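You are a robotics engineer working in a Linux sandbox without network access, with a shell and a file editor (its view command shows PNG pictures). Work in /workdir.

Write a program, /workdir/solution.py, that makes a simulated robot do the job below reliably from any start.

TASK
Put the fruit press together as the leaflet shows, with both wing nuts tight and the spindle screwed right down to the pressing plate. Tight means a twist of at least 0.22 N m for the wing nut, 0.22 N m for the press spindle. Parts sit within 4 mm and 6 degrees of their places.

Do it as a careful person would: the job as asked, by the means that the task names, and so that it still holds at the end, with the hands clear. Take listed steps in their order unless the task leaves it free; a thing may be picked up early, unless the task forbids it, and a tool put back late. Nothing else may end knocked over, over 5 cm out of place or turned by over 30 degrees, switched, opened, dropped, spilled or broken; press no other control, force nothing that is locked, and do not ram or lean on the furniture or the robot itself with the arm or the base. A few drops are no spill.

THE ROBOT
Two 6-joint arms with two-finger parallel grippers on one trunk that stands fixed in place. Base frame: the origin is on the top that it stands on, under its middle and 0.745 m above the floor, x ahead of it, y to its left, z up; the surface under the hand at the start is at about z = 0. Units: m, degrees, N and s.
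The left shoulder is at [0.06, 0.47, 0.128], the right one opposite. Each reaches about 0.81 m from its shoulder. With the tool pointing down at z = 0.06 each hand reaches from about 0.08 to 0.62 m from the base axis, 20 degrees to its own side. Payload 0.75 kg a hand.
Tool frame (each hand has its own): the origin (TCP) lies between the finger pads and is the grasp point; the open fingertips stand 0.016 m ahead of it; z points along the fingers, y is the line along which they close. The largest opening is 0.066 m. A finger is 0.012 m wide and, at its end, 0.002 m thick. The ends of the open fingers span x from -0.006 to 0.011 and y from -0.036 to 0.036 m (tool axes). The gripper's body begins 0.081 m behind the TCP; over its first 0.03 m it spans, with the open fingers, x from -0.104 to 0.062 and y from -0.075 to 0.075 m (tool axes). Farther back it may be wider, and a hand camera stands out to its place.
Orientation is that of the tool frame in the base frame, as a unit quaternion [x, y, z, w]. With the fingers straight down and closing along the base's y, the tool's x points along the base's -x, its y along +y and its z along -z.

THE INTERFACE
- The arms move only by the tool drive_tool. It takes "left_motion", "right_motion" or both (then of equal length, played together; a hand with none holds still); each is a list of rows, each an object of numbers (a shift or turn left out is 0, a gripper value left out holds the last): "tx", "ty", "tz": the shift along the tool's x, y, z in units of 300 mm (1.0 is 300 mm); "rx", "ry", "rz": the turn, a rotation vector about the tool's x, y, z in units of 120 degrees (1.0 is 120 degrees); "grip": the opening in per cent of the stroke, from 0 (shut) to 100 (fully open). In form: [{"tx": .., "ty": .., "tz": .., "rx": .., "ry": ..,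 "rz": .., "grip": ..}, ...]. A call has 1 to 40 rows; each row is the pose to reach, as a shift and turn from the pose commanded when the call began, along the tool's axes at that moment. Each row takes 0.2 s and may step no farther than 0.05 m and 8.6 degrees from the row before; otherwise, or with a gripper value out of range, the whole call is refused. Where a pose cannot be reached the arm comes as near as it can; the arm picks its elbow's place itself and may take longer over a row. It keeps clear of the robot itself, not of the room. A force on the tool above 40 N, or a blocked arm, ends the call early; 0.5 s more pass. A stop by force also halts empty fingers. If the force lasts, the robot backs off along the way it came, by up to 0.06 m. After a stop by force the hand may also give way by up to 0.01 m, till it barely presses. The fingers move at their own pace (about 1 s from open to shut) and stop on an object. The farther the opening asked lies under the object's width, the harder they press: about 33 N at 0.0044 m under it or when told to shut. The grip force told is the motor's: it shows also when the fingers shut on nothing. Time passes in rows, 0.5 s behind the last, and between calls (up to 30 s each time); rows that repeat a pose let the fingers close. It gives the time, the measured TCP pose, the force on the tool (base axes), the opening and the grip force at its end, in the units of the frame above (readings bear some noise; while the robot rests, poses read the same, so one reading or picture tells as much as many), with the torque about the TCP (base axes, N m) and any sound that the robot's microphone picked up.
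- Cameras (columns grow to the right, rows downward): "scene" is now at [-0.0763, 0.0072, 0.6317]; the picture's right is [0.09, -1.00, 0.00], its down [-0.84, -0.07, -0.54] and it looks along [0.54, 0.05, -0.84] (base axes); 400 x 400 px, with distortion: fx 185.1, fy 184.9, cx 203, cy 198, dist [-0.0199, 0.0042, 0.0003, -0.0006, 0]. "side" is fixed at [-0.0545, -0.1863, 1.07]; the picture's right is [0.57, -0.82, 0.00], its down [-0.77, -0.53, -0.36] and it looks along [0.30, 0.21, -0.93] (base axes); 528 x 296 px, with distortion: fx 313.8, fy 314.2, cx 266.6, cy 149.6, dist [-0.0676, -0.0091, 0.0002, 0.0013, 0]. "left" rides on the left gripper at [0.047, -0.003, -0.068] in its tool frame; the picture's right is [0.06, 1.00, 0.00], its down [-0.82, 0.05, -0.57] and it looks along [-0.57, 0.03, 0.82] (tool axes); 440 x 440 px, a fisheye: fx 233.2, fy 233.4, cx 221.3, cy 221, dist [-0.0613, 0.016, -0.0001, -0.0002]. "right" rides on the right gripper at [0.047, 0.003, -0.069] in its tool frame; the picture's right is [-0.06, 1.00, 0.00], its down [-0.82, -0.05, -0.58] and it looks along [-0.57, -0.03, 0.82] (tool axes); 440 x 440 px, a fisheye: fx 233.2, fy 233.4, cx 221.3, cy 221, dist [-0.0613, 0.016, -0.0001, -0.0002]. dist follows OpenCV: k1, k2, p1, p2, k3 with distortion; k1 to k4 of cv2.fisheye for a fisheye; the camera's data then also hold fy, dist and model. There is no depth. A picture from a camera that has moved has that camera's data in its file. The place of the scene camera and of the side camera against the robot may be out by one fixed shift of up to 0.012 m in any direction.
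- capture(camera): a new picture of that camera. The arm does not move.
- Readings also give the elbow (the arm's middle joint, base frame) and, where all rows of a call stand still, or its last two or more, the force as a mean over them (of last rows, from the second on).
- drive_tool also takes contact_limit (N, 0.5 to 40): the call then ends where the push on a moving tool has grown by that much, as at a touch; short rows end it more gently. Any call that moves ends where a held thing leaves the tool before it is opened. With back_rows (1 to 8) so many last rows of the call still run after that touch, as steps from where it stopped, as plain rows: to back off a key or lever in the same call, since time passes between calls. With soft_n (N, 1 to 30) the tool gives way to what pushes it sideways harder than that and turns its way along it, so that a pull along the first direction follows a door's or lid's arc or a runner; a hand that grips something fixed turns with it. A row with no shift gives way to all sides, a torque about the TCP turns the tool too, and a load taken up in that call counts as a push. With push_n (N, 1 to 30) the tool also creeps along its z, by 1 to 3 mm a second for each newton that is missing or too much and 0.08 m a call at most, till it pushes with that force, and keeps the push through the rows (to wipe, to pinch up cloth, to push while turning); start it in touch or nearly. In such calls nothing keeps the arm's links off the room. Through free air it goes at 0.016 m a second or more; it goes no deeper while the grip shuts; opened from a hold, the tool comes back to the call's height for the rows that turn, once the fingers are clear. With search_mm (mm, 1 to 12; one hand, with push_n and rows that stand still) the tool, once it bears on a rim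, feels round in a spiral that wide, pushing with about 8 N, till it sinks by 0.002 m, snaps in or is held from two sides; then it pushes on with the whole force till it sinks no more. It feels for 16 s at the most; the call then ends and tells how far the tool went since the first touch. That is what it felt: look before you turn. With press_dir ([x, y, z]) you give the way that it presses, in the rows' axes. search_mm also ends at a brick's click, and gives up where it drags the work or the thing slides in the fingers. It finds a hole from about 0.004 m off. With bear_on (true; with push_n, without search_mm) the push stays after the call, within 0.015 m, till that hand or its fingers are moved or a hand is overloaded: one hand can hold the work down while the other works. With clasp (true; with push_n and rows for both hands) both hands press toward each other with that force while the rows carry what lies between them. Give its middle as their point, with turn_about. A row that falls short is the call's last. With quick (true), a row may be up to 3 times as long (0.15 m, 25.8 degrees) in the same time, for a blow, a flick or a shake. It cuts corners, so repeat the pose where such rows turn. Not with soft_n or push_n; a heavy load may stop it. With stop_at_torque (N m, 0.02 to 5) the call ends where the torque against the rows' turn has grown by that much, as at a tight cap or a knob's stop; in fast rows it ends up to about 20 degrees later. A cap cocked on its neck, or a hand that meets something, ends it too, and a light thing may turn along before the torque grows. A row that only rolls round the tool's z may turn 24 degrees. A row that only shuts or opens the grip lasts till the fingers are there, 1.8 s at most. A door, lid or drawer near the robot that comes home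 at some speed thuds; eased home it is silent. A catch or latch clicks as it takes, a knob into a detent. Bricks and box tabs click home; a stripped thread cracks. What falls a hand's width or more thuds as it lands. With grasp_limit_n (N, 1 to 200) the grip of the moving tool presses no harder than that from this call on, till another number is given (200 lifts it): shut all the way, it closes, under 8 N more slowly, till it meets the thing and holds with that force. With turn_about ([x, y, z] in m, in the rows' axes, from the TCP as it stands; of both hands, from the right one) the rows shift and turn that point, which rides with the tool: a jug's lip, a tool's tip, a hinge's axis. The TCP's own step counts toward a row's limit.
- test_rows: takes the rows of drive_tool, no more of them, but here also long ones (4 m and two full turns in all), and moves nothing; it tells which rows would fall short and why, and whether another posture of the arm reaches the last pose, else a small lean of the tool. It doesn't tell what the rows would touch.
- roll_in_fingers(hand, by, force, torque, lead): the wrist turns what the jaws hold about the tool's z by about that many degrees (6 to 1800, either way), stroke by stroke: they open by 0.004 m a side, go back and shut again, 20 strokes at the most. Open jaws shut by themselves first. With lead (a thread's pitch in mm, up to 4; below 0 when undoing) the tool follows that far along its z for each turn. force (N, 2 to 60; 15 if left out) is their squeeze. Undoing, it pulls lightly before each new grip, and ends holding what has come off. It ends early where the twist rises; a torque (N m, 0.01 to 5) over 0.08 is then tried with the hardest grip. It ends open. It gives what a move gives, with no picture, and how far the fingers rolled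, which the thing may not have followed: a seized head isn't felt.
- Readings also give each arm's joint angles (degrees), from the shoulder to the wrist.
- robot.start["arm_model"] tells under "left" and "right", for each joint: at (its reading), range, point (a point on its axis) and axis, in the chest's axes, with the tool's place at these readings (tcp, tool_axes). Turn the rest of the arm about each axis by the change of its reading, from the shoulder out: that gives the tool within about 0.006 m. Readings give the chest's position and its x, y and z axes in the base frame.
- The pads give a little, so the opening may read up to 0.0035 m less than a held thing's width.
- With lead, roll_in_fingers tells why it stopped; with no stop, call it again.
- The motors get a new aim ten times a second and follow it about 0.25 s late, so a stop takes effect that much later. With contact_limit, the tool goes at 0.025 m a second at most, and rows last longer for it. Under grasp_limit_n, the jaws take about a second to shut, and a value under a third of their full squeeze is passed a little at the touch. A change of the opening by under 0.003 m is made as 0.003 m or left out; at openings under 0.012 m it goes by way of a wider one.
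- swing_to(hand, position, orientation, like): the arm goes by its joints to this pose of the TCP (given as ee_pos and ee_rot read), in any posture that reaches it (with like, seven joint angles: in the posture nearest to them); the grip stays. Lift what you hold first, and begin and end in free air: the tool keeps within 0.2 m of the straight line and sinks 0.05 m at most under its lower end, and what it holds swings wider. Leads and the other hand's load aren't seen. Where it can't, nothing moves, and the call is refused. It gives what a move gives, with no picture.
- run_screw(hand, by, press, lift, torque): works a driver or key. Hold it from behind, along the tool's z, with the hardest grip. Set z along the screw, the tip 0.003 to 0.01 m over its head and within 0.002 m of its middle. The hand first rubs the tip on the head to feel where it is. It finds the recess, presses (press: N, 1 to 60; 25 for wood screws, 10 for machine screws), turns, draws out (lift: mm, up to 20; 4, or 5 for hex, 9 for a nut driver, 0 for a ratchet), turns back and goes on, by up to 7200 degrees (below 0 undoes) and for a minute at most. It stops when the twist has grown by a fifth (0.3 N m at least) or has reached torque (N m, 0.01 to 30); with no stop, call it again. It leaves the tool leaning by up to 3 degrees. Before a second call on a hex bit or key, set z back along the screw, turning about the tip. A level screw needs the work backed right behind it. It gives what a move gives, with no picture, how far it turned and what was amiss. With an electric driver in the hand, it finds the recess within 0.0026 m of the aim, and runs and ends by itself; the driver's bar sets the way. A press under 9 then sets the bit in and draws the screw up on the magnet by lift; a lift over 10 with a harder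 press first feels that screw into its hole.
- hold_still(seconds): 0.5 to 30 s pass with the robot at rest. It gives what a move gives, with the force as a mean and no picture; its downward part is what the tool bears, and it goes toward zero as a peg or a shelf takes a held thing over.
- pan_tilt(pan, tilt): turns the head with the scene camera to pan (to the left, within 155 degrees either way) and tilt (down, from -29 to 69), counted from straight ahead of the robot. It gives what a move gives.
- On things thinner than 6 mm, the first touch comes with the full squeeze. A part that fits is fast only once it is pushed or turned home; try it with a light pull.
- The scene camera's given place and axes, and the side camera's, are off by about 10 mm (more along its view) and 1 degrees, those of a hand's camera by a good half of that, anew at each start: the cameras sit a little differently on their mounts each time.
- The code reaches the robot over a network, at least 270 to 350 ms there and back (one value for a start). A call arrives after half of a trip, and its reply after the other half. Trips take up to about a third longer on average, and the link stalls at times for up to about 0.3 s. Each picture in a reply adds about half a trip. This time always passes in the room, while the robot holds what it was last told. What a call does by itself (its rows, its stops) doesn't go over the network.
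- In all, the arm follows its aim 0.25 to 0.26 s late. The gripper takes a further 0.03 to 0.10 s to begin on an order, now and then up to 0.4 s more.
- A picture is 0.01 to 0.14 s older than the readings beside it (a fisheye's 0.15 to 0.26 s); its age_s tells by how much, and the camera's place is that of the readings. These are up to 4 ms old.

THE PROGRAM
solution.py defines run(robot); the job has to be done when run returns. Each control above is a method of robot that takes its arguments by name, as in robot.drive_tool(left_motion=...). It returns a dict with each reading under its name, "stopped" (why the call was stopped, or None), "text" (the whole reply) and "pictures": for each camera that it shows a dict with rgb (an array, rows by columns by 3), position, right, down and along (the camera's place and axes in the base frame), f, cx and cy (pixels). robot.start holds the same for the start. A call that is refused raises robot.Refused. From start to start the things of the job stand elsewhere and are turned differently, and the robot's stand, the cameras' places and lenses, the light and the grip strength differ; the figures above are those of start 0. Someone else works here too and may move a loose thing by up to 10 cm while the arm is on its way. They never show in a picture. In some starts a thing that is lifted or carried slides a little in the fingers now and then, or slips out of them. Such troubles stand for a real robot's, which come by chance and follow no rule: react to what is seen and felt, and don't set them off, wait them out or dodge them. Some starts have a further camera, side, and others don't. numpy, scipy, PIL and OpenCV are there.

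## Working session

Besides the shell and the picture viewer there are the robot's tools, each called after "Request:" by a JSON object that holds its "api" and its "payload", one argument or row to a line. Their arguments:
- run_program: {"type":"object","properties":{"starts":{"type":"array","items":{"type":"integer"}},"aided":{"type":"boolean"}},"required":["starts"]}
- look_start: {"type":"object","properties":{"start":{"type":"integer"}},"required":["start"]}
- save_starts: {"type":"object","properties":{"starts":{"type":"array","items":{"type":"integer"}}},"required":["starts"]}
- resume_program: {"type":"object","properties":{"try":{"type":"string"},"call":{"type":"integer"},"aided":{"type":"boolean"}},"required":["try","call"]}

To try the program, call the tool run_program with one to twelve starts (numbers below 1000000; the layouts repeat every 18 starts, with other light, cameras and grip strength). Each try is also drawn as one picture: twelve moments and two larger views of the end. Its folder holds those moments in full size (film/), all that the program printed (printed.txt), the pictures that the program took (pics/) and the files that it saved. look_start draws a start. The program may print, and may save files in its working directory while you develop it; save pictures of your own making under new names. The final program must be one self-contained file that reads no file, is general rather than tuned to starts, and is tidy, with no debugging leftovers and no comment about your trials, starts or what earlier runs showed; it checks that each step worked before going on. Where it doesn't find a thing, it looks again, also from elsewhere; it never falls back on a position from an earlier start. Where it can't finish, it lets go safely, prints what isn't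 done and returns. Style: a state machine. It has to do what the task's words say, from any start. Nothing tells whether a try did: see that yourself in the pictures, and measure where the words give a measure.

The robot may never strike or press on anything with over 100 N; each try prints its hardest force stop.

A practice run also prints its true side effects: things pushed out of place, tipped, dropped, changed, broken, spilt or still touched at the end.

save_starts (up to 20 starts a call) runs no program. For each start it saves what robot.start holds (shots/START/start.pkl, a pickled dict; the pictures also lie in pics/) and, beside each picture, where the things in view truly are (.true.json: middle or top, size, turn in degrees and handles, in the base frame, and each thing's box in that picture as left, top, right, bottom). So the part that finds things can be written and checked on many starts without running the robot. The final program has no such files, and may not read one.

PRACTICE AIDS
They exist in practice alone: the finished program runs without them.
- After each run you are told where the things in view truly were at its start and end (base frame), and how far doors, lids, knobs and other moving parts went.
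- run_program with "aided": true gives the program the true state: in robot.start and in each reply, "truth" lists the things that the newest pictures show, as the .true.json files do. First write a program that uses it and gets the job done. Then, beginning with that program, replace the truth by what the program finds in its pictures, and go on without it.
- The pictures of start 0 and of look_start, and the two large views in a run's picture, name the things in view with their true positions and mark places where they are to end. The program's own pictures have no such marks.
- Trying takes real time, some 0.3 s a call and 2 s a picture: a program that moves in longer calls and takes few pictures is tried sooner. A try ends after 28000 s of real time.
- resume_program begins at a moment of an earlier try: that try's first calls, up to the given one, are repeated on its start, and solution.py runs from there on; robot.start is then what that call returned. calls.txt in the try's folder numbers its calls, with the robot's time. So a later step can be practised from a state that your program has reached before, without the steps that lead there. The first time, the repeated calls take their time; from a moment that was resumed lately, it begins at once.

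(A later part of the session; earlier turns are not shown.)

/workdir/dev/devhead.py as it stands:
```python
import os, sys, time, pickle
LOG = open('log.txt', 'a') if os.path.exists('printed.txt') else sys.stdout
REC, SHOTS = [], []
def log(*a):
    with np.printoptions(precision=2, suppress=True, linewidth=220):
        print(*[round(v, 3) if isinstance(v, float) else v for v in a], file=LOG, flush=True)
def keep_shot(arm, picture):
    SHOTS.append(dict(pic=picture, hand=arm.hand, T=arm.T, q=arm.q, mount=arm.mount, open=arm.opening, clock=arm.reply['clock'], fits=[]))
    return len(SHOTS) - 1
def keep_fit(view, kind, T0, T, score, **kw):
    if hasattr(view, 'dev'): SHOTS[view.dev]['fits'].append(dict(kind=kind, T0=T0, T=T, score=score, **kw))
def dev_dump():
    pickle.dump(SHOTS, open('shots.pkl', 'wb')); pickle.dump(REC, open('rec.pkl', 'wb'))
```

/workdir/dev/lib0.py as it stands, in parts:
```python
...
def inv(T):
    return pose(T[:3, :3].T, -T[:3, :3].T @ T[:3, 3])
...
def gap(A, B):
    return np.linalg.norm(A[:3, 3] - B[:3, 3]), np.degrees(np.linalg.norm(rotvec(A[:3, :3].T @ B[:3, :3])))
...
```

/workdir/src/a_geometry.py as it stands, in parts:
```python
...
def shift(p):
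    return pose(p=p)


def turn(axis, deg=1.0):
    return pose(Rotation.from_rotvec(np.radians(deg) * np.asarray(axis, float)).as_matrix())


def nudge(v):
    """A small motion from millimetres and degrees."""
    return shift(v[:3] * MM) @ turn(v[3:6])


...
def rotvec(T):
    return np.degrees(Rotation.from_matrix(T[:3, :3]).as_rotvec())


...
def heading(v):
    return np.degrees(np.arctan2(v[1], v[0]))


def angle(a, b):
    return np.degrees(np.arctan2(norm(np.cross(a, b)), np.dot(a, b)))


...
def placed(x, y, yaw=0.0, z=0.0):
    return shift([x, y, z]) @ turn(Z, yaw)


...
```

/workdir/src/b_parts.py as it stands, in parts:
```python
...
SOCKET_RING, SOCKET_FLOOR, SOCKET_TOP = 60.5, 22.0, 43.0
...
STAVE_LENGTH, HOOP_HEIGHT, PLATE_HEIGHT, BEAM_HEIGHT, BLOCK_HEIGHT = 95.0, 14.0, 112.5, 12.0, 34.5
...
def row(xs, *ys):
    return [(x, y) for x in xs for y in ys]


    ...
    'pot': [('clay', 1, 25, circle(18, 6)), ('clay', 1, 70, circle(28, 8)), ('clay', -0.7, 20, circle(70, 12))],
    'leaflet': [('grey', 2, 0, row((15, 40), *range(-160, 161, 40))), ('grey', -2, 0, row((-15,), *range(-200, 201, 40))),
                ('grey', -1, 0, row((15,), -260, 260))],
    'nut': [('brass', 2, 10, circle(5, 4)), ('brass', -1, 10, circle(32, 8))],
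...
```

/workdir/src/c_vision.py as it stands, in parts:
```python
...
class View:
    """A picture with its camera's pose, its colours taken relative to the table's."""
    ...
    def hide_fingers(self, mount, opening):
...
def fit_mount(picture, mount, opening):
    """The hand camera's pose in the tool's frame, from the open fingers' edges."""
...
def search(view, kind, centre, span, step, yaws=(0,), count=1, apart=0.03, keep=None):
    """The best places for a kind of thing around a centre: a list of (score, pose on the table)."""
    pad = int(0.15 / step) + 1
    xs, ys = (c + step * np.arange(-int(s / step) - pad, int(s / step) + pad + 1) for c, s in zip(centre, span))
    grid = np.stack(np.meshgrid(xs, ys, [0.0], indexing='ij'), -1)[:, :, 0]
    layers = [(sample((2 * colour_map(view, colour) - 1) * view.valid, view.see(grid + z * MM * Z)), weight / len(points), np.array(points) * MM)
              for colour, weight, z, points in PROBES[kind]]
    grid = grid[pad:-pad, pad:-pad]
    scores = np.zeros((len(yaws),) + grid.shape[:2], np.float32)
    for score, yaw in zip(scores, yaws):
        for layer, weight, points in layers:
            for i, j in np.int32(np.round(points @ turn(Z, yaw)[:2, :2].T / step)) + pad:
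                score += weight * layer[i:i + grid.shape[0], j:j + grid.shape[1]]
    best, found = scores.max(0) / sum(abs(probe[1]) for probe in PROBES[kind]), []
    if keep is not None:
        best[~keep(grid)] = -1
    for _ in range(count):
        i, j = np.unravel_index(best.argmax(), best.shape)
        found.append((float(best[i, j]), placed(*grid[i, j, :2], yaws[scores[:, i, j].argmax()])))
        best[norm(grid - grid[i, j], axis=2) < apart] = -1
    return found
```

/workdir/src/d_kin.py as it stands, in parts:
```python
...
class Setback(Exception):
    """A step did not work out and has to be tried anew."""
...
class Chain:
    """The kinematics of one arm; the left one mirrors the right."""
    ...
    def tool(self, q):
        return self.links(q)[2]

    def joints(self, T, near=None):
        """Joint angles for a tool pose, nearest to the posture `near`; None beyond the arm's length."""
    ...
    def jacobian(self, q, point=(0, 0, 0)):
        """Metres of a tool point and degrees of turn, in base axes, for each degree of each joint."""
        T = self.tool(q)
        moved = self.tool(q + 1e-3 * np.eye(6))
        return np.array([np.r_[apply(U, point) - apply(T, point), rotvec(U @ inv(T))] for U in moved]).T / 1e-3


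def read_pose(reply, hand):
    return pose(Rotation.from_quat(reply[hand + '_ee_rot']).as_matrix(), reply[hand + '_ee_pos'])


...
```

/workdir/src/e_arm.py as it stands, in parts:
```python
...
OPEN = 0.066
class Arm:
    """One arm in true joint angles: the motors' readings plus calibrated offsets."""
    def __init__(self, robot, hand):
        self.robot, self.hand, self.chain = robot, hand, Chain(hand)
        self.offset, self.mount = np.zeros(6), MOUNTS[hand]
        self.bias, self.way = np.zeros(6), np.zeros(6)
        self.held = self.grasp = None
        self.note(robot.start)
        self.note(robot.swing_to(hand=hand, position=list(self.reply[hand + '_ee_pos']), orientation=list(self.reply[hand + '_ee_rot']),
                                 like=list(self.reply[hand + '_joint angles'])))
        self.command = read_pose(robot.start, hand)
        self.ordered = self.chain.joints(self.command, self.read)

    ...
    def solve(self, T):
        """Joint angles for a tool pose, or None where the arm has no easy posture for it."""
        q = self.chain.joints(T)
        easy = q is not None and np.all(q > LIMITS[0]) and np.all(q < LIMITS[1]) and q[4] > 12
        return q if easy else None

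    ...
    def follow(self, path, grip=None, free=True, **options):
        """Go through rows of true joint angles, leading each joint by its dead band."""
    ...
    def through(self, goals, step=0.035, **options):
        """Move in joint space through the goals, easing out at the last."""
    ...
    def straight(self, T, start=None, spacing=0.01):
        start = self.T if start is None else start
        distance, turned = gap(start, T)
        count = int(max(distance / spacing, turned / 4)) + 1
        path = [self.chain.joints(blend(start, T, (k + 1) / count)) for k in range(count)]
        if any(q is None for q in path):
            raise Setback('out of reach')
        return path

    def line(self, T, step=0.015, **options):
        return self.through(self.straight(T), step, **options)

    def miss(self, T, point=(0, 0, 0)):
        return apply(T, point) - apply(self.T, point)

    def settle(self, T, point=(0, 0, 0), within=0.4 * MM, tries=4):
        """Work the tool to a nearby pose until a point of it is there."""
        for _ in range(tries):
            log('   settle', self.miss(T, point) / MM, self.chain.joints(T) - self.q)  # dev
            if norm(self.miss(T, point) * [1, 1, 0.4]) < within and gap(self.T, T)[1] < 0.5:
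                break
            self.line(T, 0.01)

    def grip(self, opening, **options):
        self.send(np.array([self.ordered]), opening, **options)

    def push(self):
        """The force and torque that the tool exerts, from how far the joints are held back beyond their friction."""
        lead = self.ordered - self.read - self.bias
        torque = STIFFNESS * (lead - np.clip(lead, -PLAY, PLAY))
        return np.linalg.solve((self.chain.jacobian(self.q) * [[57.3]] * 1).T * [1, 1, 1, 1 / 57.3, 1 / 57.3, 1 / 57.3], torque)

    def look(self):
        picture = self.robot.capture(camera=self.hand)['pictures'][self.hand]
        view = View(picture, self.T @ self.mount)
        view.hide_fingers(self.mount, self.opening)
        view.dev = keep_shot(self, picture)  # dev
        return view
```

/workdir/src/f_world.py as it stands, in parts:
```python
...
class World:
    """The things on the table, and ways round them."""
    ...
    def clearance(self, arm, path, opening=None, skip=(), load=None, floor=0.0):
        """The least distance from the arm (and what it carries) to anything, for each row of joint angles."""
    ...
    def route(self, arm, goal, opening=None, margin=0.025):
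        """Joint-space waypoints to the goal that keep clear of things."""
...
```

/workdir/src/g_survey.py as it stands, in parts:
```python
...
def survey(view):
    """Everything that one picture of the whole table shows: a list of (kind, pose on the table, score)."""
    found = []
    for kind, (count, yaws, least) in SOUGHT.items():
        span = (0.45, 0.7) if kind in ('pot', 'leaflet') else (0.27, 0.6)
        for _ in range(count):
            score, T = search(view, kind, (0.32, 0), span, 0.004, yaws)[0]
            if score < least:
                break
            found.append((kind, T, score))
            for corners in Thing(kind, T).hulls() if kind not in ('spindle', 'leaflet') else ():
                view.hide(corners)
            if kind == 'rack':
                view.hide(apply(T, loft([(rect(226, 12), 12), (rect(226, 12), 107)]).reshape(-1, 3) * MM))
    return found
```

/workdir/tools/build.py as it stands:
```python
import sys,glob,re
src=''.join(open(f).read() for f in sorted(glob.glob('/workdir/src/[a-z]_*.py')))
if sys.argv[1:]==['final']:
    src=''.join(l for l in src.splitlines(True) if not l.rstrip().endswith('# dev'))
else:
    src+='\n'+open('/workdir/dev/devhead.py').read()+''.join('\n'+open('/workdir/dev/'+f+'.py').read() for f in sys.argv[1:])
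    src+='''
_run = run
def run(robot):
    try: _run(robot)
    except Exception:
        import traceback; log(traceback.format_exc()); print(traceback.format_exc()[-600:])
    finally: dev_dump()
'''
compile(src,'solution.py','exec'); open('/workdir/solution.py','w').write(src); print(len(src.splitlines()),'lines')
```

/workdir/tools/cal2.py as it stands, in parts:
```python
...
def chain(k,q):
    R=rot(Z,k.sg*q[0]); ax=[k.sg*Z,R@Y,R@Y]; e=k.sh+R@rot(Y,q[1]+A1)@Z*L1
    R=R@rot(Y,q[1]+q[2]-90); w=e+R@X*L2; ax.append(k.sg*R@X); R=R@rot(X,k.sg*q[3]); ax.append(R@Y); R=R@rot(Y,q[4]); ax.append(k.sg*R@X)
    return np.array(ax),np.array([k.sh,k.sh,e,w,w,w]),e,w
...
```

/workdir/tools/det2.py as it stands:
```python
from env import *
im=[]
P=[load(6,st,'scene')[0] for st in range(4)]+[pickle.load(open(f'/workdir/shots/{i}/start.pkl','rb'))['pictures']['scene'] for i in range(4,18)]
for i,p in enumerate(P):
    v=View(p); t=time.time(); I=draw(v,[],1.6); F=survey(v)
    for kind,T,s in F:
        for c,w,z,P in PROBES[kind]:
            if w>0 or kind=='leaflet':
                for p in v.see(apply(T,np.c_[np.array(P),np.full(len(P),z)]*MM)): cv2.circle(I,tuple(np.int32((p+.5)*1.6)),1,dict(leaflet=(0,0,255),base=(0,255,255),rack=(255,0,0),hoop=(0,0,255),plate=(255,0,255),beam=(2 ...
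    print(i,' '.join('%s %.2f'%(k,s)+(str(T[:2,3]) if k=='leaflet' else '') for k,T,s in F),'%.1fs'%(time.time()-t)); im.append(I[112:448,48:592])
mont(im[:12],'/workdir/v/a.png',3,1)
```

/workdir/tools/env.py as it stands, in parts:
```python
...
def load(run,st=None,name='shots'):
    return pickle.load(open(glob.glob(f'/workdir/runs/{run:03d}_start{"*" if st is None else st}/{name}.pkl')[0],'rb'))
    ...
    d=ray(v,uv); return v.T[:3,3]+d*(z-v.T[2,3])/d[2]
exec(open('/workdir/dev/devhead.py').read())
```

View /workdir/v/a.png

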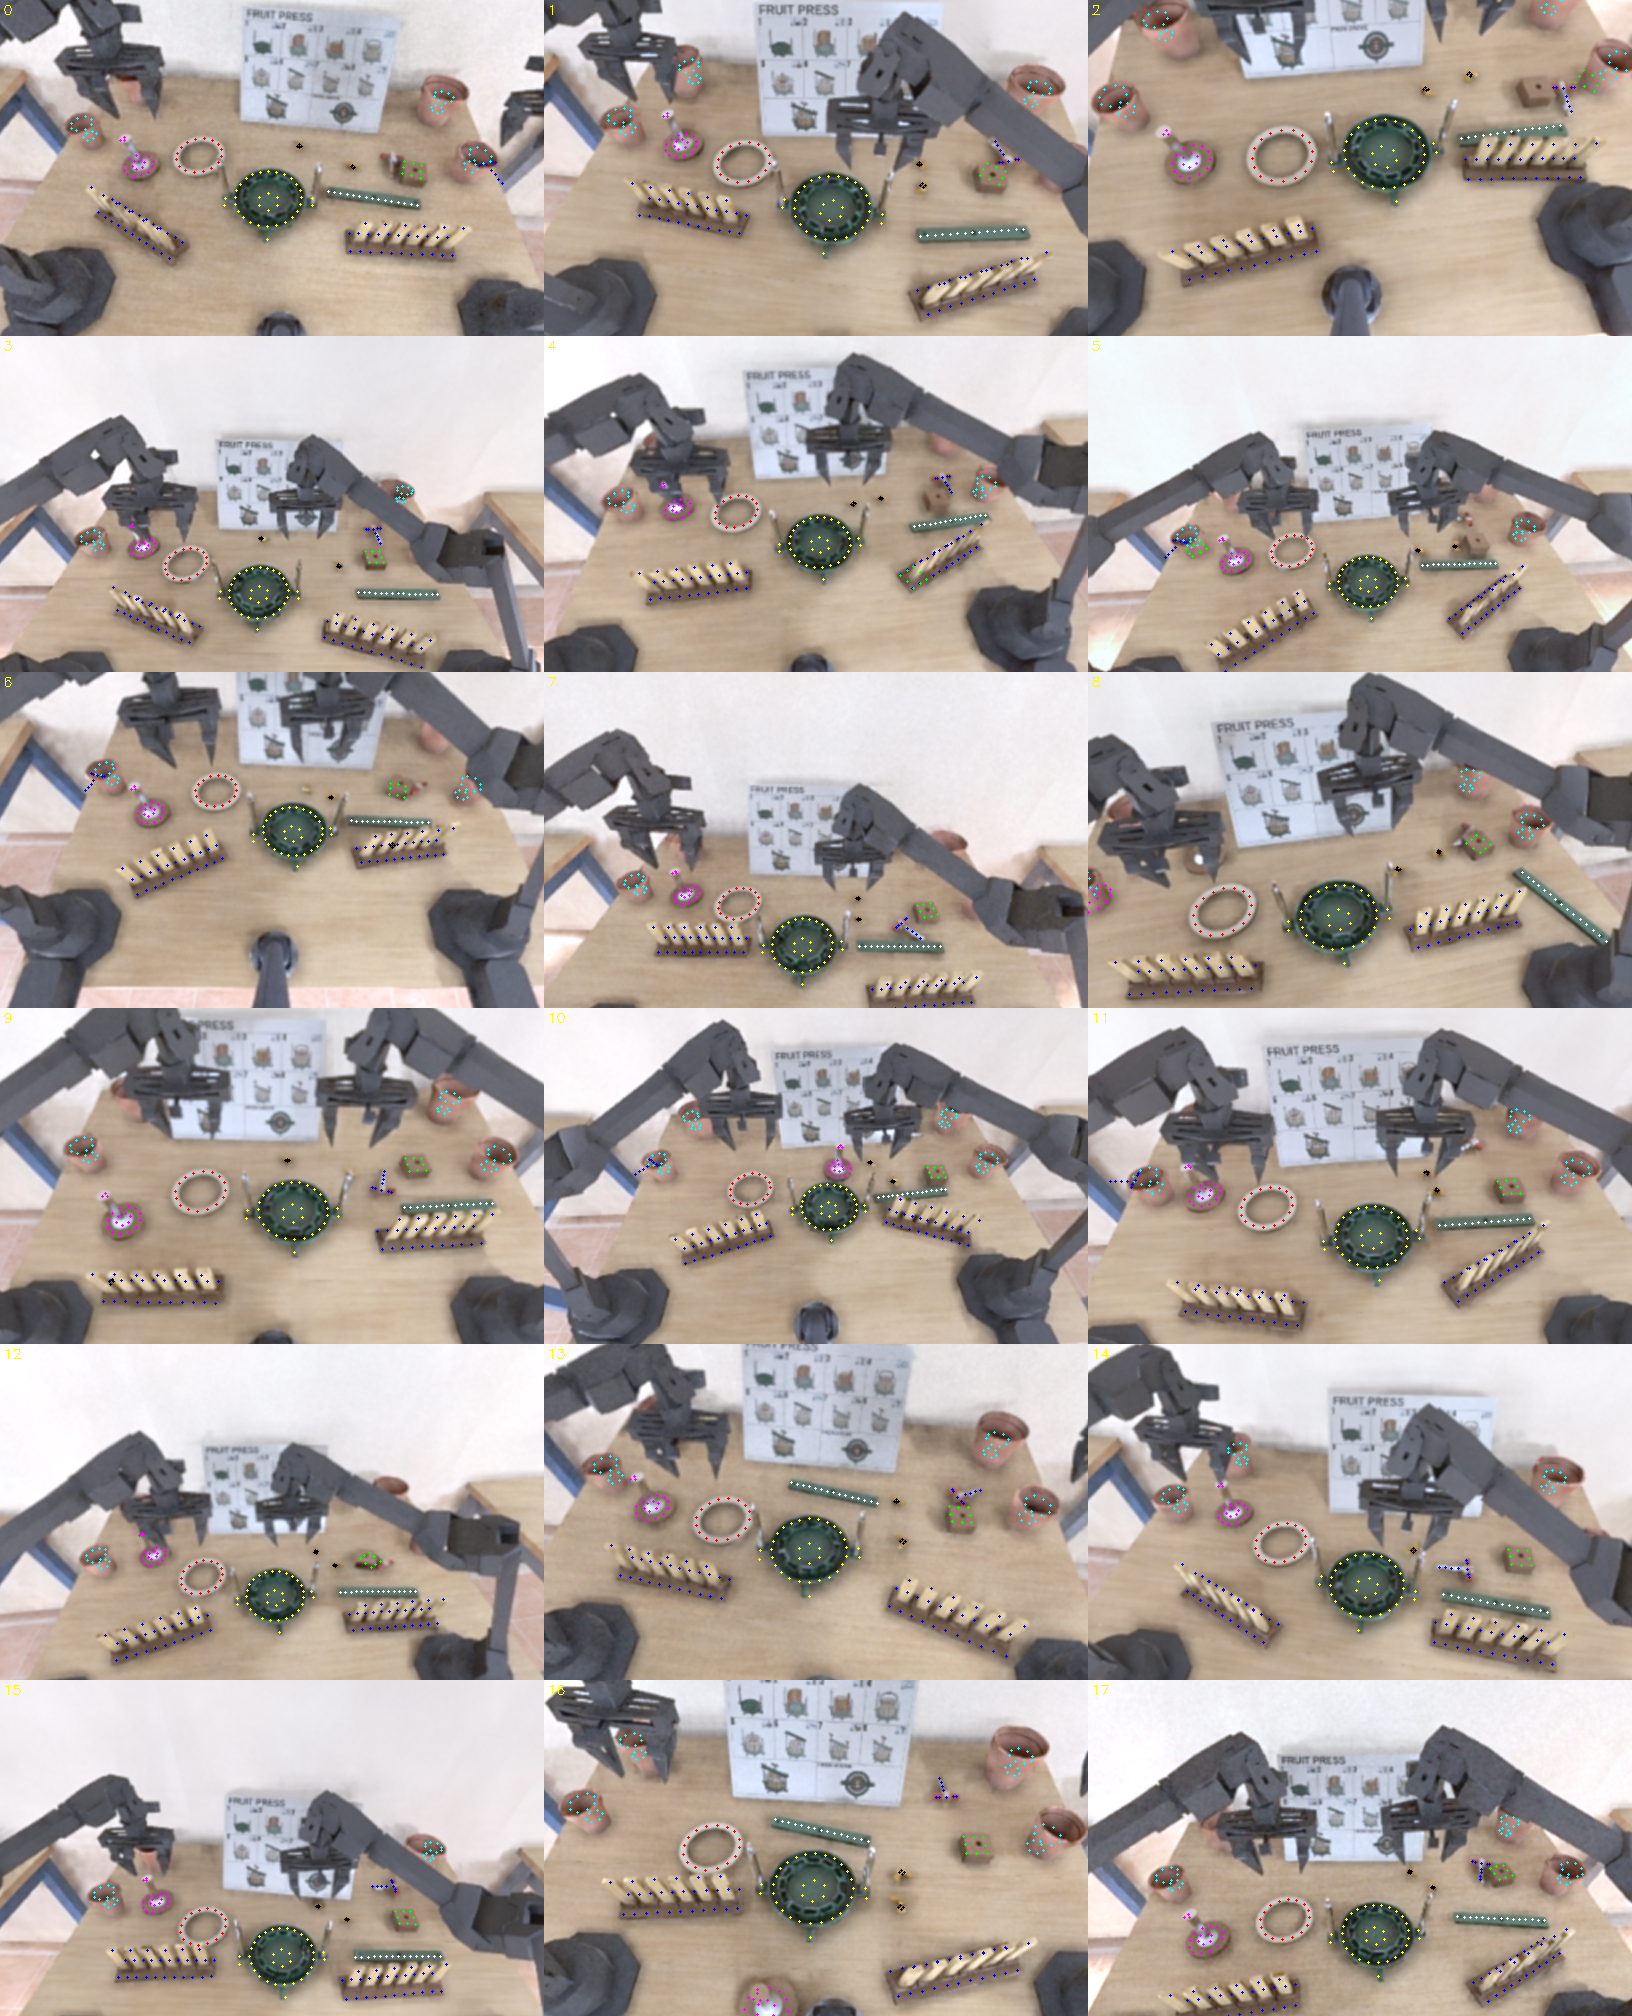

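```bash
cd /workdir; sed -i 's|    pad = int(0.15 / step) + 1|    pad = int(max(norm(probe[3], axis=1).max() for probe in PROBES[kind]) * MM / step) + 2|' src/c_vision.py; cd tools; sed -i "s|mont(im\[:12\],'/workdir/v/a.png',3,1)|mont(im[:6],'/workdir/v/a.png',3,1)|" det2.py; python det2.py
```

```text
0 base 0.84 rack 0.74 rack 0.48 hoop 0.95 beam 0.99 plate 0.90 pot 0.83 pot 0.79 pot 0.78 pot 0.69 leaflet 1.00[ 0.6  -0.04] block 0.89 spindle 0.54 nut 1.00 nut 0.82 0.4s
1 base 0.85 rack 0.66 rack 0.65 hoop 0.98 beam 1.00 plate 0.83 pot 0.86 pot 0.85 pot 0.85 pot 0.71 leaflet 1.00[ 0.54 -0.02] block 0.82 spindle 0.52 nut 1.00 nut 0.97 0.4s
2 base 0.90 rack 0.73 rack 0.64 hoop 1.00 beam 0.77 plate 0.89 pot 0.80 pot 0.79 pot 0.73 pot 0.69 leaflet 1.00[ 0.52 -0.02] block 0.78 spindle 0.74 nut 1.00 nut 0.95 0.4s
3 base 0.78 rack 0.72 rack 0.57 hoop 0.96 beam 0.98 plate 0.86 pot 0.85 pot 0.82 pot 0.76 pot 0.65 leaflet 1.00[0.59 0.  ] block 0.94 spindle 0.66 nut 0.94 nut 0.86 0.4s
4 base 0.85 rack 0.73 rack 0.47 hoop 0.99 beam 0.96 plate 0.58 pot 0.79 pot 0.69 leaflet 0.97[ 0.6  -0.06] block 0.74 nut 0.98 nut 0.91 0.3s
5 base 0.78 rack 0.79 rack 0.69 hoop 0.96 beam 0.98 plate 0.86 pot 0.90 pot 0.68 leaflet 0.86[ 0.6 -0.1] block 0.64 nut 0.91 nut 0.87 0.4s
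6 base 0.90 rack 0.70 rack 0.59 hoop 0.97 beam 0.96 plate 0.84 pot 0.76 pot 0.59 leaflet 1.00[ 0.61 -0.08] block 0.80 nut 0.86 0.3s
7 base 0.81 rack 0.72 rack 0.68 hoop 0.96 beam 0.98 plate 0.77 pot 0.60 leaflet 0.92[0.58 0.11] block 0.95 nut 0.95 nut 0.94 0.3s
8 base 0.88 rack 0.77 rack 0.70 hoop 1.00 beam 0.98 pot 0.88 pot 0.75 pot 0.72 leaflet 0.99[ 0.59 -0.04] block 0.86 nut 0.96 nut 0.91 0.4s
9 base 0.84 rack 0.77 rack 0.69 hoop 1.00 beam 0.79 plate 0.82 pot 0.88 pot 0.80 pot 0.68 leaflet 0.99[0.58 0.04] block 0.94 spindle 0.54 nut 1.00 0.4s
10 base 0.83 rack 0.68 rack 0.66 hoop 0.99 beam 0.78 plate 0.82 pot 0.90 pot 0.83 pot 0.79 pot 0.71 leaflet 0.86[ 0.62 -0.07] block 0.79 nut 0.83 nut 0.78 0.4s
11 base 0.83 rack 0.64 rack 0.57 hoop 1.00 beam 1.00 plate 0.88 pot 0.88 pot 0.75 pot 0.54 leaflet 0.92[0.58 0.02] block 0.88 nut 0.96 nut 0.89 0.4s
12 base 0.77 rack 0.64 rack 0.62 hoop 0.97 beam 0.86 plate 0.57 pot 0.65 leaflet 0.95[ 0.58 -0.03] block 0.79 nut 0.99 nut 0.90 0.4s
13 base 0.73 rack 0.70 rack 0.54 hoop 0.90 beam 0.96 plate 0.87 pot 0.88 pot 0.86 pot 0.66 leaflet 1.00[0.58 0.05] block 0.91 spindle 0.57 nut 1.00 nut 0.99 0.4s
14 base 0.85 rack 0.75 rack 0.64 hoop 0.95 beam 0.99 plate 0.89 pot 0.82 pot 0.56 pot 0.55 leaflet 0.66[0.53 0.05] block 0.95 spindle 0.71 nut 0.96 0.4s
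15 base 0.80 rack 0.70 rack 0.69 hoop 0.87 beam 0.86 plate 0.91 pot 0.82 pot 0.65 leaflet 0.99[ 0.53 -0.02] block 0.95 spindle 0.48 nut 0.99 nut 0.88 0.4s
16 base 0.83 rack 0.75 rack 0.72 hoop 0.94 beam 1.00 pot 0.80 pot 0.73 pot 0.70 pot 0.65 leaflet 1.00[0.52 0.01] block 0.87 spindle 0.73 nut 1.00 nut 0.99 0.4s
17 base 0.86 rack 0.72 rack 0.68 hoop 0.99 beam 1.00 plate 0.77 pot 0.85 pot 0.66 pot 0.62 leaflet 0.93[ 0.58 -0.02] block 0.82 spindle 0.50 nut 1.00 nut 0.91 0.4s
```

View /workdir/v/a.png

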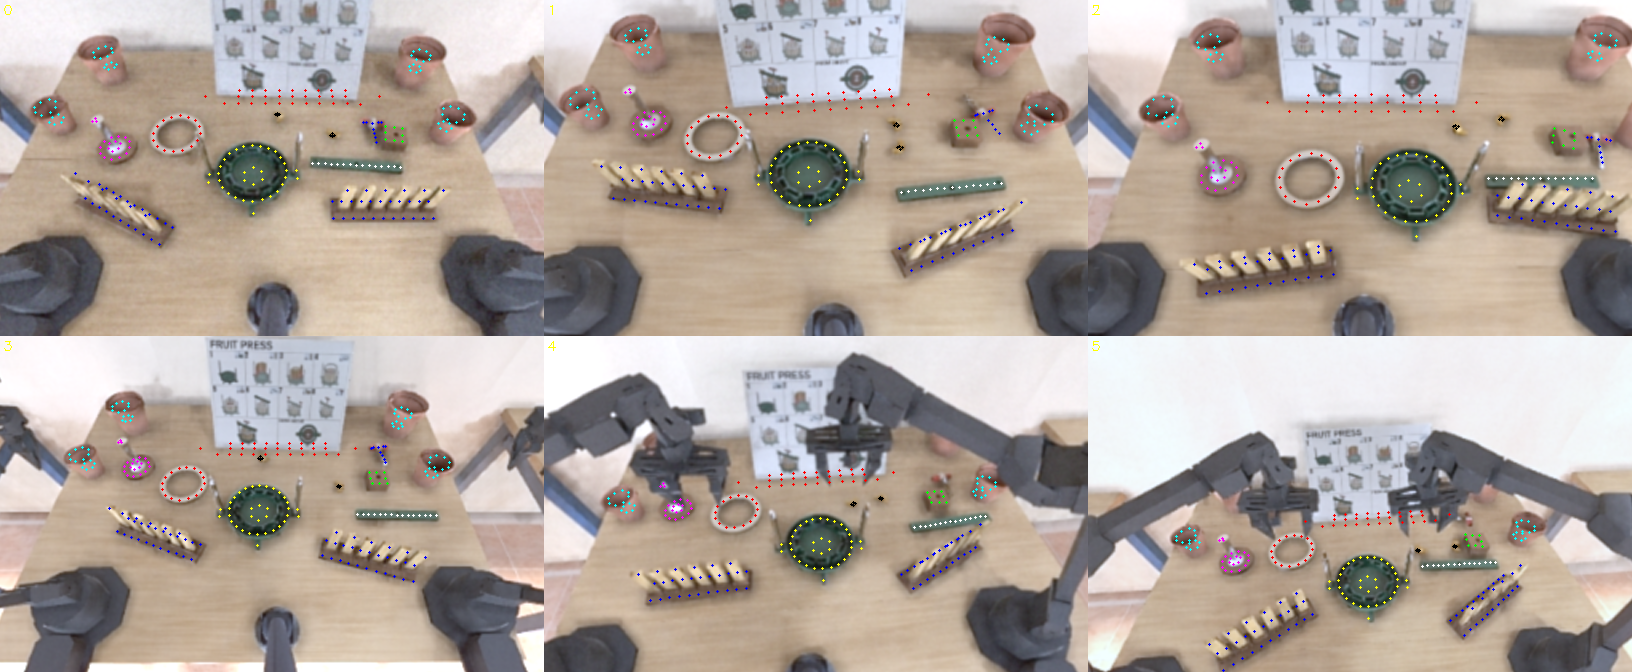

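```bash
cd /workdir; python - <<'E'
s=open('src/b_parts.py').read()
s=s.replace("*range(-160, 161, 40))), ('grey', -2","*range(-185, 186, 37))), ('grey', -2").replace("row((15,), -260, 260)","row((15,), -235, 235)")
open('src/b_parts.py','w').write(s)
s=open('src/g_survey.py').read()
s=s.replace("""(0.45, 0.7) if kind in ('pot', 'leaflet') else (0.27, 0.6)""","""(0.48, 0.7) if kind in ('pot', 'leaflet') else (0.32, 0.6)""").replace("(0.32, 0), span","(0.28, 0), span")
s+='''

def calibrate(sightings, base):
    """Find both arms' joint offsets and camera mounts from (arm, motor angles, base in the camera's frame).

    Returns the base's pose and the share of the sightings that agree with it."""
    arms = list(dict.fromkeys(arm for arm, _, _ in sightings))
    sigma = np.r_[30, 30, 10, np.tile([1, 1, 1, 2, 2, 2, 0.3, 0.8, 0.8, 0.2, 0.2, 0.2], len(arms))]
    moved = lambda x: base @ placed(x[0] * MM, x[1] * MM, x[2])

    def errors(x):
        rows = []
        for arm, read, seen in sightings:
            own = x[3:].reshape(-1, 12)[arms.index(arm)]
            E = inv(moved(x) @ up(0.04)) @ arm.chain.tool(read + own[:6]) @ arm.finger_view @ nudge(own[6:]) @ seen @ up(0.04)
            rows.append(np.r_[E[:3, 3] / MM, rotvec(E)] / [0.4, 0.4, 0.6, 0.3, 0.3, 0.3])
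        return np.array(rows)

    x = np.zeros(len(sigma))
    for scale in (1000, 30, 10, 5, 4, 4):
        E = errors(x)
        weight = np.repeat(1 / (1 + (norm(E, axis=1) / scale) ** 2), 6)
        J = np.stack([(errors(x + 1e-3 * e) - E).ravel() / 1e-3 for e in np.eye(len(x))], 1)
        x = x - np.linalg.solve(J.T * weight @ J + np.diag(sigma ** -2), J.T @ (weight * E.ravel()) + x / sigma ** 2)
    for arm, own in zip(arms, x[3:].reshape(-1, 12)):
        arm.offset, arm.mount = own[:6], arm.finger_view @ nudge(own[6:])
    log('calibration', x, norm(errors(x), axis=1))  # dev
    return moved(x), np.mean(norm(errors(x), axis=1) < 6)
'''
open('src/g_survey.py','w').write(s)
s=open('src/e_arm.py').read()
s=s.replace("self.offset, self.mount = np.zeros(6), MOUNTS[hand]","self.offset, self.mount, self.finger_view = np.zeros(6), MOUNTS[hand], MOUNTS[hand]")
s=s.replace("view.hide_fingers(self.mount, self.opening)","view.hide_fingers(self.finger_view, self.opening)")
s=s.replace("""        return np.linalg.solve((self.chain.jacobian(self.q) * [[57.3]] * 1).T * [1, 1, 1, 1 / 57.3, 1 / 57.3, 1 / 57.3], torque)""","""        return np.linalg.solve(self.chain.jacobian(self.q).T * [57.3, 57.3, 57.3, 1, 1, 1], torque)""")
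s=s.replace("""        if any(q is None for q in path):
            raise""","""        if any(q is None for q in path) or abs(np.diff([self.chain.joints(start)] + path, axis=0)).max() > 90:
            raise""")
open('src/e_arm.py','w').write(s)
s=open('dev/devhead.py').read()
s=s.replace("mount=arm.mount,","mount=arm.mount, fv=arm.finger_view,")
open('dev/devhead.py','w').write(s)
E
cat > src/h_hands.py <<'E'


# ------------------------------------------------------------------ handling

DOWN = turn(Y, 180)
PAD = np.array([4, 0, 8]) * MM  # the middle of the fingertips' pads, in the tool's frame


def grasp(point, closing, lean=0.0, roll=0.0):
    """A tool pose from above with the pads at a point (mm); `closing` is the heading of the line on which they close.

    A positive lean lowers the camera's side."""
    return shift(np.array(point) * MM) @ turn(Z, closing - 90) @ DOWN @ turn(Y, -lean) @ turn(X, roll) @ shift(-PAD)


class Hands:
    """Looking, reaching, taking and putting down."""

    def __init__(self, robot):
        self.robot, self.world = robot, World()
        self.left, self.right = self.arms = Arm(robot, 'left'), Arm(robot, 'right')

    def go(self, arm, T, opening=None):
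        goal = arm.solve(T)
        if goal is None:
            raise Setback('out of reach')
        wide = None if opening is None else max(opening, arm.opening)
        if arm.through(self.world.route(arm, goal, wide), grip=opening):
            raise Setback('stopped on the way')

    def park(self, arm):
        T = shift([0.27, arm.chain.shoulder[1] * 1.06, 0.27]) @ DOWN
        if gap(arm.T, T)[0] > 0.04:
            self.go(arm, T, None if arm.held else OPEN)

    def merit(self, arm, poses, opening, skip=(), load=None, enough=0.012):
        """Millimetres of room that the tool has at these poses, less where a joint nears its end; None if out of reach."""
        path = [arm.solve(T) for T in poses]
        if any(q is None for q in path) or np.ptp(path, axis=0).max() > 120:
            return None
        room = min(self.world.clearance(arm, path, opening, skip, load).min(), enough) / MM
        slack = np.minimum(np.min(path, 0) - LIMITS[0], LIMITS[1] - np.max(path, 0))
        if room < 0 or np.any(slack < [2, 2, 6, 2, 2, 4]):
            return None
        return room - 0.25 * np.maximum([10, 10, 30, 10, 12, 15] - slack, 0).sum()

    def vantages(self, arm, target, distance, tilts=(0, 20, 40), room=0.03):
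        """Joint angles from which the hand's camera sees a point from this far."""
        poses = [shift(target) @ turn(Z, around) @ turn(Y, tilt) @ turn(Z, roll) @ DOWN @ shift([-0.03, 0, 0.068 - distance])
                 for tilt in tilts for around in range(0, 360 if tilt else 1, 30) for roll in range(0, 360, 30)]
        angles = np.array([q for q in map(arm.solve, poses) if q is not None and q[2] > 25 and np.all(abs(q[3:]) < [80, 117, 160])]).reshape(-1, 6)
        return angles[self.world.clearance(arm, angles, OPEN) > room] if len(angles) else angles

    def face(self, arm, target, distance, **options):
        """Go to the nearest posture that shows a point."""
        angles = self.vantages(arm, target, distance, **options)
        if not len(angles):
            raise Setback('nowhere to look from')
        self.go(arm, arm.chain.tool(angles[norm((angles - arm.q) * [1, 1, 1, 1, 1, 0.4], axis=1).argmin()]), OPEN)

    def refit(self, view, thing, sigma, reaches=(6, 3, 2), pivot=np.eye(4)):
        """The thing's pose as the view shows it, near where it is believed to be, and how well it matches."""
        others = [(other.shape, other.T) for other in self.world.things
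                  if other is not thing and other.shape and other.fitted and norm(other.T[:2, 3] - thing.T[:2, 3]) < 0.16]
        T, score = fit(view, thing.shape, thing.T, sigma, reaches, others, thing.T @ pivot)
        keep_fit(view, thing.kind, thing.T, T, score, others=[(o.kind, o.T) for o in self.world.things if o is not thing and o.shape and o.fitted])  # dev
        E = inv(thing.T @ pivot) @ T @ pivot  # dev
        log('  fit', getattr(view, 'dev', ''), thing.kind, '%.2f' % score, E[:3, 3] / MM, rotvec(E))  # dev
        return T, score

    def inspect(self, arm, sigma, reaches=(6, 3, 2)):
        """Look how the held thing lies in the fingers. Returns the view and how well the thing matches."""
        view, thing = arm.look(), arm.held
        thing.T = arm.T @ inv(arm.grasp)
        thing.T, score = self.refit(view, thing, sigma, reaches, arm.grasp @ shift(PAD))
        arm.grasp = inv(thing.T) @ arm.T
        return view, score
E
cat > src/j_job.py <<'E'


# ----------------------------------------------------------------------- job

STAVE_GRASPS = [(abs(lean - 15) / 8 + 2 * (lean < 0) + abs(roll) / 2, grasp((0, 0, STAVE_LENGTH - 11), closing, lean, roll))
                for closing in (90, 270) for lean in (-20, -10, 0, 8, 15, 22, 30, 38) for roll in (0,)]


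def socket(k):
    return turn(Z, 30 * k) @ shift([SOCKET_RING * MM, 0, SOCKET_FLOOR * MM]) @ turn(Z, 90)


class Job(Hands):
    def look_round(self):
        for arm in self.arms:
            arm.line(up(max(0.29 - arm.T[2, 3], 0.001)) @ shift(-0.1 * (arm.T[:3, 3] - arm.chain.shoulder) * [1, 1, 0]) @ arm.T, 0.03, grip=OPEN)
            arm.finger_view, score = fit_mount(self.robot.capture(camera=arm.hand)['pictures'][arm.hand], MOUNTS[arm.hand], arm.opening)
            arm.mount = arm.finger_view
            log('fingers', score)  # dev
            self.park(arm)
        self.robot.pan_tilt(pan=0, tilt=62)
        for kind, T, score in survey(View(self.robot.capture(camera='scene')['pictures']['scene'])):
            log(kind, T[:3, 3], heading(T[:3, 0]), score)  # dev
            self.world.add(kind, T)
        self.base = self.world.all('base')[0]
        for rack in self.world.all('rack'):
            rack.staves = [self.world.add('stave', rack.T @ shift([x * MM, 0, 0.012])) for x in range(-100, 101, 40)]

    def gauge(self):
        sightings, yaw = [], heading(self.base.T[:3, 0])
        for arm in self.arms:
            angles = self.vantages(arm, self.base.T[:3, 3] + [0, 0, 0.04], 0.27, (0, 15, 30), 0.04)
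            spread = angles * [2, 2, 2, 1, 1, 0.5]
            chosen = [norm(angles - arm.q, axis=1).argmin()]
            while len(chosen) < 6:
                chosen.append(norm(spread[:, None] - spread[chosen], axis=2).min(1).argmax())
            for q in sorted(angles[chosen], key=lambda q: q[5]):
                self.go(arm, arm.chain.tool(q))
                view = arm.look()
                T = search(view, 'base', self.base.T[:2, 3], (0.04, 0.04), 0.002, np.arange(yaw - 12, yaw + 13, 3))[0][1]
                T, score = fit(view, self.base.shape, T, [10, 10, 10, 2.5, 2.5, 4], (8, 5, 3, 2, 2), pivot=T @ up(0.04))
                keep_fit(view, 'base', T, T, score)  # dev
                log('gauge', arm.hand, q, score)  # dev
                if score > 0.45:
                    sightings.append((arm, arm.read, inv(view.T) @ T))
            self.park(arm)
        T, share = calibrate(sightings, self.base.T)
        for thing in self.world.things[1:]:
            thing.T = shift(T[:3, 3] - self.base.T[:3, 3]) @ thing.T if thing is not self.base else thing.T
        self.base.T, self.base.fitted = T, True

    def find_rack(self, arm, rack):
        self.face(arm, rack.T[:3, 3] + [0, 0, 0.03], 0.27, tilts=(0, 20))
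        view, yaw = arm.look(), heading(rack.T[:3, 0])
        rack.T = search(view, 'rack', rack.T[:2, 3], (0.03, 0.03), 0.002, np.arange(yaw - 9, yaw + 10, 1.5))[0][1]
        for _ in range(2):
            for stave, x in zip(rack.staves, range(-100, 101, 40)):
                stave.T, stave.fitted = rack.T @ shift([x * MM, 0, 0.012]), True
            rack.T, score = self.refit(view, rack, [4, 4, 0.5, 0.2, 0.2, 2], (6, 4, 2))
        rack.fitted = True
        for stave, x in zip(rack.staves, range(-100, 101, 40)):
            stave.T = rack.T @ shift([x * MM, 0, 0.012])
            stave.T, score = self.refit(view, stave, [1.2, 0.8, 0.3, 0.5, 0.5, 2], (4, 3, 2))

    def plan_stave(self, arm, staves, k):
        best = None
        for cost, G in STAVE_GRASPS:
            for flip in (0, 180):
                goal = socket(k) @ turn(Z, flip)
                put = self.merit(arm, [up(z) @ self.base.T @ goal @ G for z in (0, 0.02, 0.04)], 0.017)
                for stave in staves if put is not None else ():
                    take = self.merit(arm, [up(z) @ stave.T @ G for z in (0, 0.045)], 0.026, [stave])
                    if take is not None and (best is None or min(put, take) + 0.2 * (put + take) - cost > best[0]):
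                        best = min(put, take) + 0.2 * (put + take) - cost, stave, G, goal, put, take
        if best is None:
            raise Setback('no way to set a stave')
        log('plan', k, 'merit', best[0], best[4], best[5], 'lean', angle(best[2][:3, 2], -Z) * np.sign(-best[2][2, 0]), arm.solve(self.base.T @ best[3] @ best[2]))  # dev
        return best[1:4]

    def set_stave(self, arm, rack, k):
        stave, G, goal = self.plan_stave(arm, [rack.staves[0], rack.staves[-1]], k)
        self.go(arm, up(0.045) @ stave.T @ G, 0.05)
        stave.T, score = self.refit(arm.look(), stave, [1.2, 1, 0.4, 0.5, 0.5, 2], (4, 3, 2))
        arm.line(stave.T @ G, grip=0.026)
        arm.settle(stave.T @ G, PAD, 0.8 * MM)
        arm.grip(0)
        log('gripped', arm.opening, arm.reply[arm.hand + '_grip_force'], inv(stave.T @ G)[:3] @ arm.T[:, 3] / MM)  # dev
        arm.held, arm.grasp = stave, inv(stave.T) @ arm.T
        rack.staves.remove(stave)
        arm.line(up(0.035) @ arm.T)
        self.go(arm, up(0.036) @ self.base.T @ goal @ arm.grasp)
        for height in (0.0235,):
            view, score = self.inspect(arm, [1.5, 1, 0.7, 0.6, 1.5, 1])
            base, score = self.refit(view, self.base, [1.5, 1.5, 0.5, 0.15, 0.15, 0.6], (4, 3, 2), up(0.04))
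            T = base @ goal @ arm.grasp
            foot = inv(arm.grasp)[:3, 3]
            arm.line(up(height) @ T)
            arm.settle(up(height) @ T, foot, 0.3 * MM)
        view, score = self.inspect(arm, [0.5, 0.5, 0.3, 0.3, 0.3, 0.3], (3, 2))
        self.refit(view, self.base, [1.5, 1.5, 0.5, 0.15, 0.15, 0.6], (4, 3, 2), up(0.04))
        for height in (0.016, 0.008, -0.006):
            arm.follow(arm.straight(up(height) @ T, start=None, spacing=0.003), free=False)
            log('insert', height, goal[:3, :3].T @ arm.miss(T, foot) / MM, 'push', arm.push(), arm.reply[arm.hand + '_wrist_force'])  # dev
            if arm.miss(up(height) @ T, foot)[2] < -0.004:
                break
        self.inspect(arm, [0.5, 0.5, 0.3, 0.3, 0.3, 0.3], (3, 2))
        seated = -arm.miss(T, foot)[2] < 0.012
        arm.line(arm.T, free=False)
        arm.grip(0.018)
        stave.T, arm.held = self.base.T @ goal, None
        arm.line(up(0.035) @ arm.T)
        arm.grip(0.05)
        stave.T, score = self.refit(arm.look(), stave, [0.5, 0.5, 3, 1, 1, 1], (4, 3, 2))
        return seated
E
cat > dev/e4.py <<'E'
def run(robot):
    job = Job(robot); job.look_round(); job.gauge()
    lf = job.world.all('leaflet')[0]
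    for arm, ks in ((job.left, (3, 2, 0)), (job.right, (9, 10, 6))):
        if arm is job.left:
            for y in (0.05,):
                job.go(arm, shift(lf.T[:3, 3] + [0.06, y, 0.215]) @ turn(Z, -25) @ turn(Y, -68) @ turn(Z, 180) @ DOWN @ shift([-0.03, 0, -0.075]) if False else shift(lf.T[:3, 3] + [0.04, y, 0.21]) @ turn(Z, -25) @ turn(Y, -65) @ DOWN @ shift([-0.03, 0, -0.09]), OPEN); arm.look()
        rack = max(job.world.all('rack'), key=lambda r: r.T[1, 3] * arm.chain.shoulder[1])
        job.find_rack(arm, rack)
        for k in ks:
            try: log('RESULT', k, job.set_stave(arm, rack, k), arm.reply['clock'])
            except Setback as e:
                log('SETBACK', k, e)
                if arm.held: return
        job.park(arm)
E
python tools/build.py e4
cat > tools/fake.py <<'E'
"""Dry run against an ideal robot with blank pictures from a start: catches coding errors."""
from env import *
class Fake:
    class Refused(Exception): pass
    def __init__(s,st):
        s.start=pickle.load(open(f'/workdir/shots/{st}/start.pkl','rb')); s.r=dict(s.start); s.T={h:read_pose(s.r,h) for h in('left','right')}; s.n=0; s.r['stopped']=None
    def out(s):
        for h,T in s.T.items():
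            q=Chain(h).joints(T); s.r[h+'_ee_pos']=list(T[:3,3]); s.r[h+'_ee_rot']=list(Rotation.from_matrix(T[:3,:3]).as_quat()); s.r[h+'_joint angles']=list(np.insert(q,2,0))
        s.n+=1; return dict(s.r)
    def swing_to(s,**k): return s.out()
    def pan_tilt(s,**k): return s.out()
    def hold_still(s,**k): return s.out()
    def capture(s,camera): return dict(pictures=s.start['pictures'])
    def drive_tool(s,**k):
        for h in s.T:
            T0=s.T[h]
            for r in k.get(h+'_motion',[]):
                T=T0@shift([.3*r[a] for a in('tx','ty','tz')])@turn([120*r[a] for a in('rx','ry','rz')]); d,a=gap(s.T[h],T); assert d<.05 and a<8.6,(d,a); s.T[h]=T; s.r['clock']+=.2
                if 'grip' in r: s.r[h+'_opening']=max(r['grip']*.00066,.009)
        return s.out()
E
cat > tools/dry.py <<'E'
from fake import *
exec(open('/workdir/dev/'+sys.argv[1]+'.py').read())
def calibrate(s,b): return b,1
def fit(v,sh,T,*a,**k): return T,.7
_s=search
def search(v,kind,c,span,step,yaws=(0,),*a,**k): return _s(v,kind,c,span,step,yaws,*a,**k) if not v.fisheye else [(.9,placed(*c,yaws[len(yaws)//2]))]
PLAY=PLAY*0
for st in sys.argv[2:]:
    r=Fake(int(st)); t=time.time(); run(r); print('calls',r.n,'clock',r.r['clock'],time.time()-t)
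E
cd tools; python dry.py e4 0 | grep -v "settle\|fit\|insert" | head -90
```

```text
1085 lines
fingers 0.652
   route 1 short -228.5 room 253.5
fingers 0.705
   route 1 short -228.5 room 253.5
base [0.32 0.06 0.  ] 0.0 0.822
rack [ 0.24 -0.25  0.  ] 93.0 0.751
rack [0.23 0.36 0.  ] 63.0 0.565
hoop [0.46 0.28 0.  ] 0.0 0.942
beam [ 0.36 -0.2   0.  ] 84.0 0.933
plate [0.41 0.43 0.  ] 0.0 0.776
pot [ 0.48 -0.46  0.  ] 0.0 0.84
pot [ 0.7  -0.42  0.  ] 0.0 0.776
pot [0.5 0.6 0. ] 0.0 0.681
pot [0.72 0.55 0.  ] 0.0 0.459
leaflet [ 0.61 -0.03  0.  ] 0.0 0.997
block [ 0.44 -0.3   0.  ] 80.0 0.937
nut [ 0.46 -0.15  0.  ] 0.0 1.0
nut [ 0.47 -0.14  0.  ] 0.0 0.798
   route 1 short -12.1 room 37.1
gauge left [  82.48    5.13   92.75  -30.28   79.43 -152.55] 0.122
   route 1 short -17.5 room 42.5
gauge left [  36.48   33.83   45.25   29.43  111.1  -135.21] 0.119
   route 1 short -23.6 room 48.6
gauge left [ 39.21   0.33  94.79  24.91  66.91 -27.03] 0.095
   route 1 short -21.4 room 46.4
gauge left [ 80.27  45.3   28.51 -30.91 114.07 -20.63] 0.087
   route 1 short -11.0 room 36.0
gauge left [ 32.38  34.5   48.05  28.13 110.   129.22] 0.12
   route 1 short -23.3 room 48.3
gauge left [ 78.67   5.62  89.23 -29.84  80.15 142.58] 0.083
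   route 1 short -30.1 room 55.1
   route 1 short -18.5 room 43.5
gauge right [  84.36   32.7    51.16  -29.87   92.51 -157.95] 0.102
   route 1 short -12.7 room 37.7
gauge right [  68.18    3.72   95.61   -5.25   51.04 -139.59] 0.074
   route 1 short -17.5 room 42.5
gauge right [ 51.89  18.59  69.97  19.42  68.19 -11.65] 0.048
   route 1 short -23.0 room 48.0
gauge right [43.85 45.58 26.47 29.42 98.8  20.82] 0.079
   route 2 short -17.1 room 42.1
gauge right [ 80.63  39.45  35.27 -29.93  98.61 104.29] 0.109
   route 1 short -43.0 room 68.0
gauge right [ 75.55  12.2   81.77 -23.03  65.84 141.3 ] 0.071
   route 1 short -34.5 room 59.5Traceback (most recent call last):
  File "/workdir/tools/dry.py", line 9, in <module>
    r=Fake(int(st)); t=time.time(); run(r); print('calls',r.n,'clock',r.r['clock'],time.time()-t)
                                    ~~~^^^
  File "<string>", line 2, in run
  File "/workdir/src/j_job.py", line 47, in gauge
    T, share = calibrate(sightings, self.base.T)
               ~~~~~~~~~^^^^^^^^^^^^^^^^^^^^^^^^
  File "/workdir/src/g_survey.py", line 47, in calibrate
    weight = np.repeat(1 / (1 + (norm(E, axis=1) / scale) ** 2), 6)
                                 ~~~~^^^^^^^^^^^
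    return sqrt(add.reduce(s, axis=axis, keepdims=keepdims))
                ~~~~~~~~~~^^^^^^^^^^^^^^^^^^^^^^^^^^^^^^^^^
numpy.exceptions.AxisError: axis 1 is out of bounds for array of dimension 1
```

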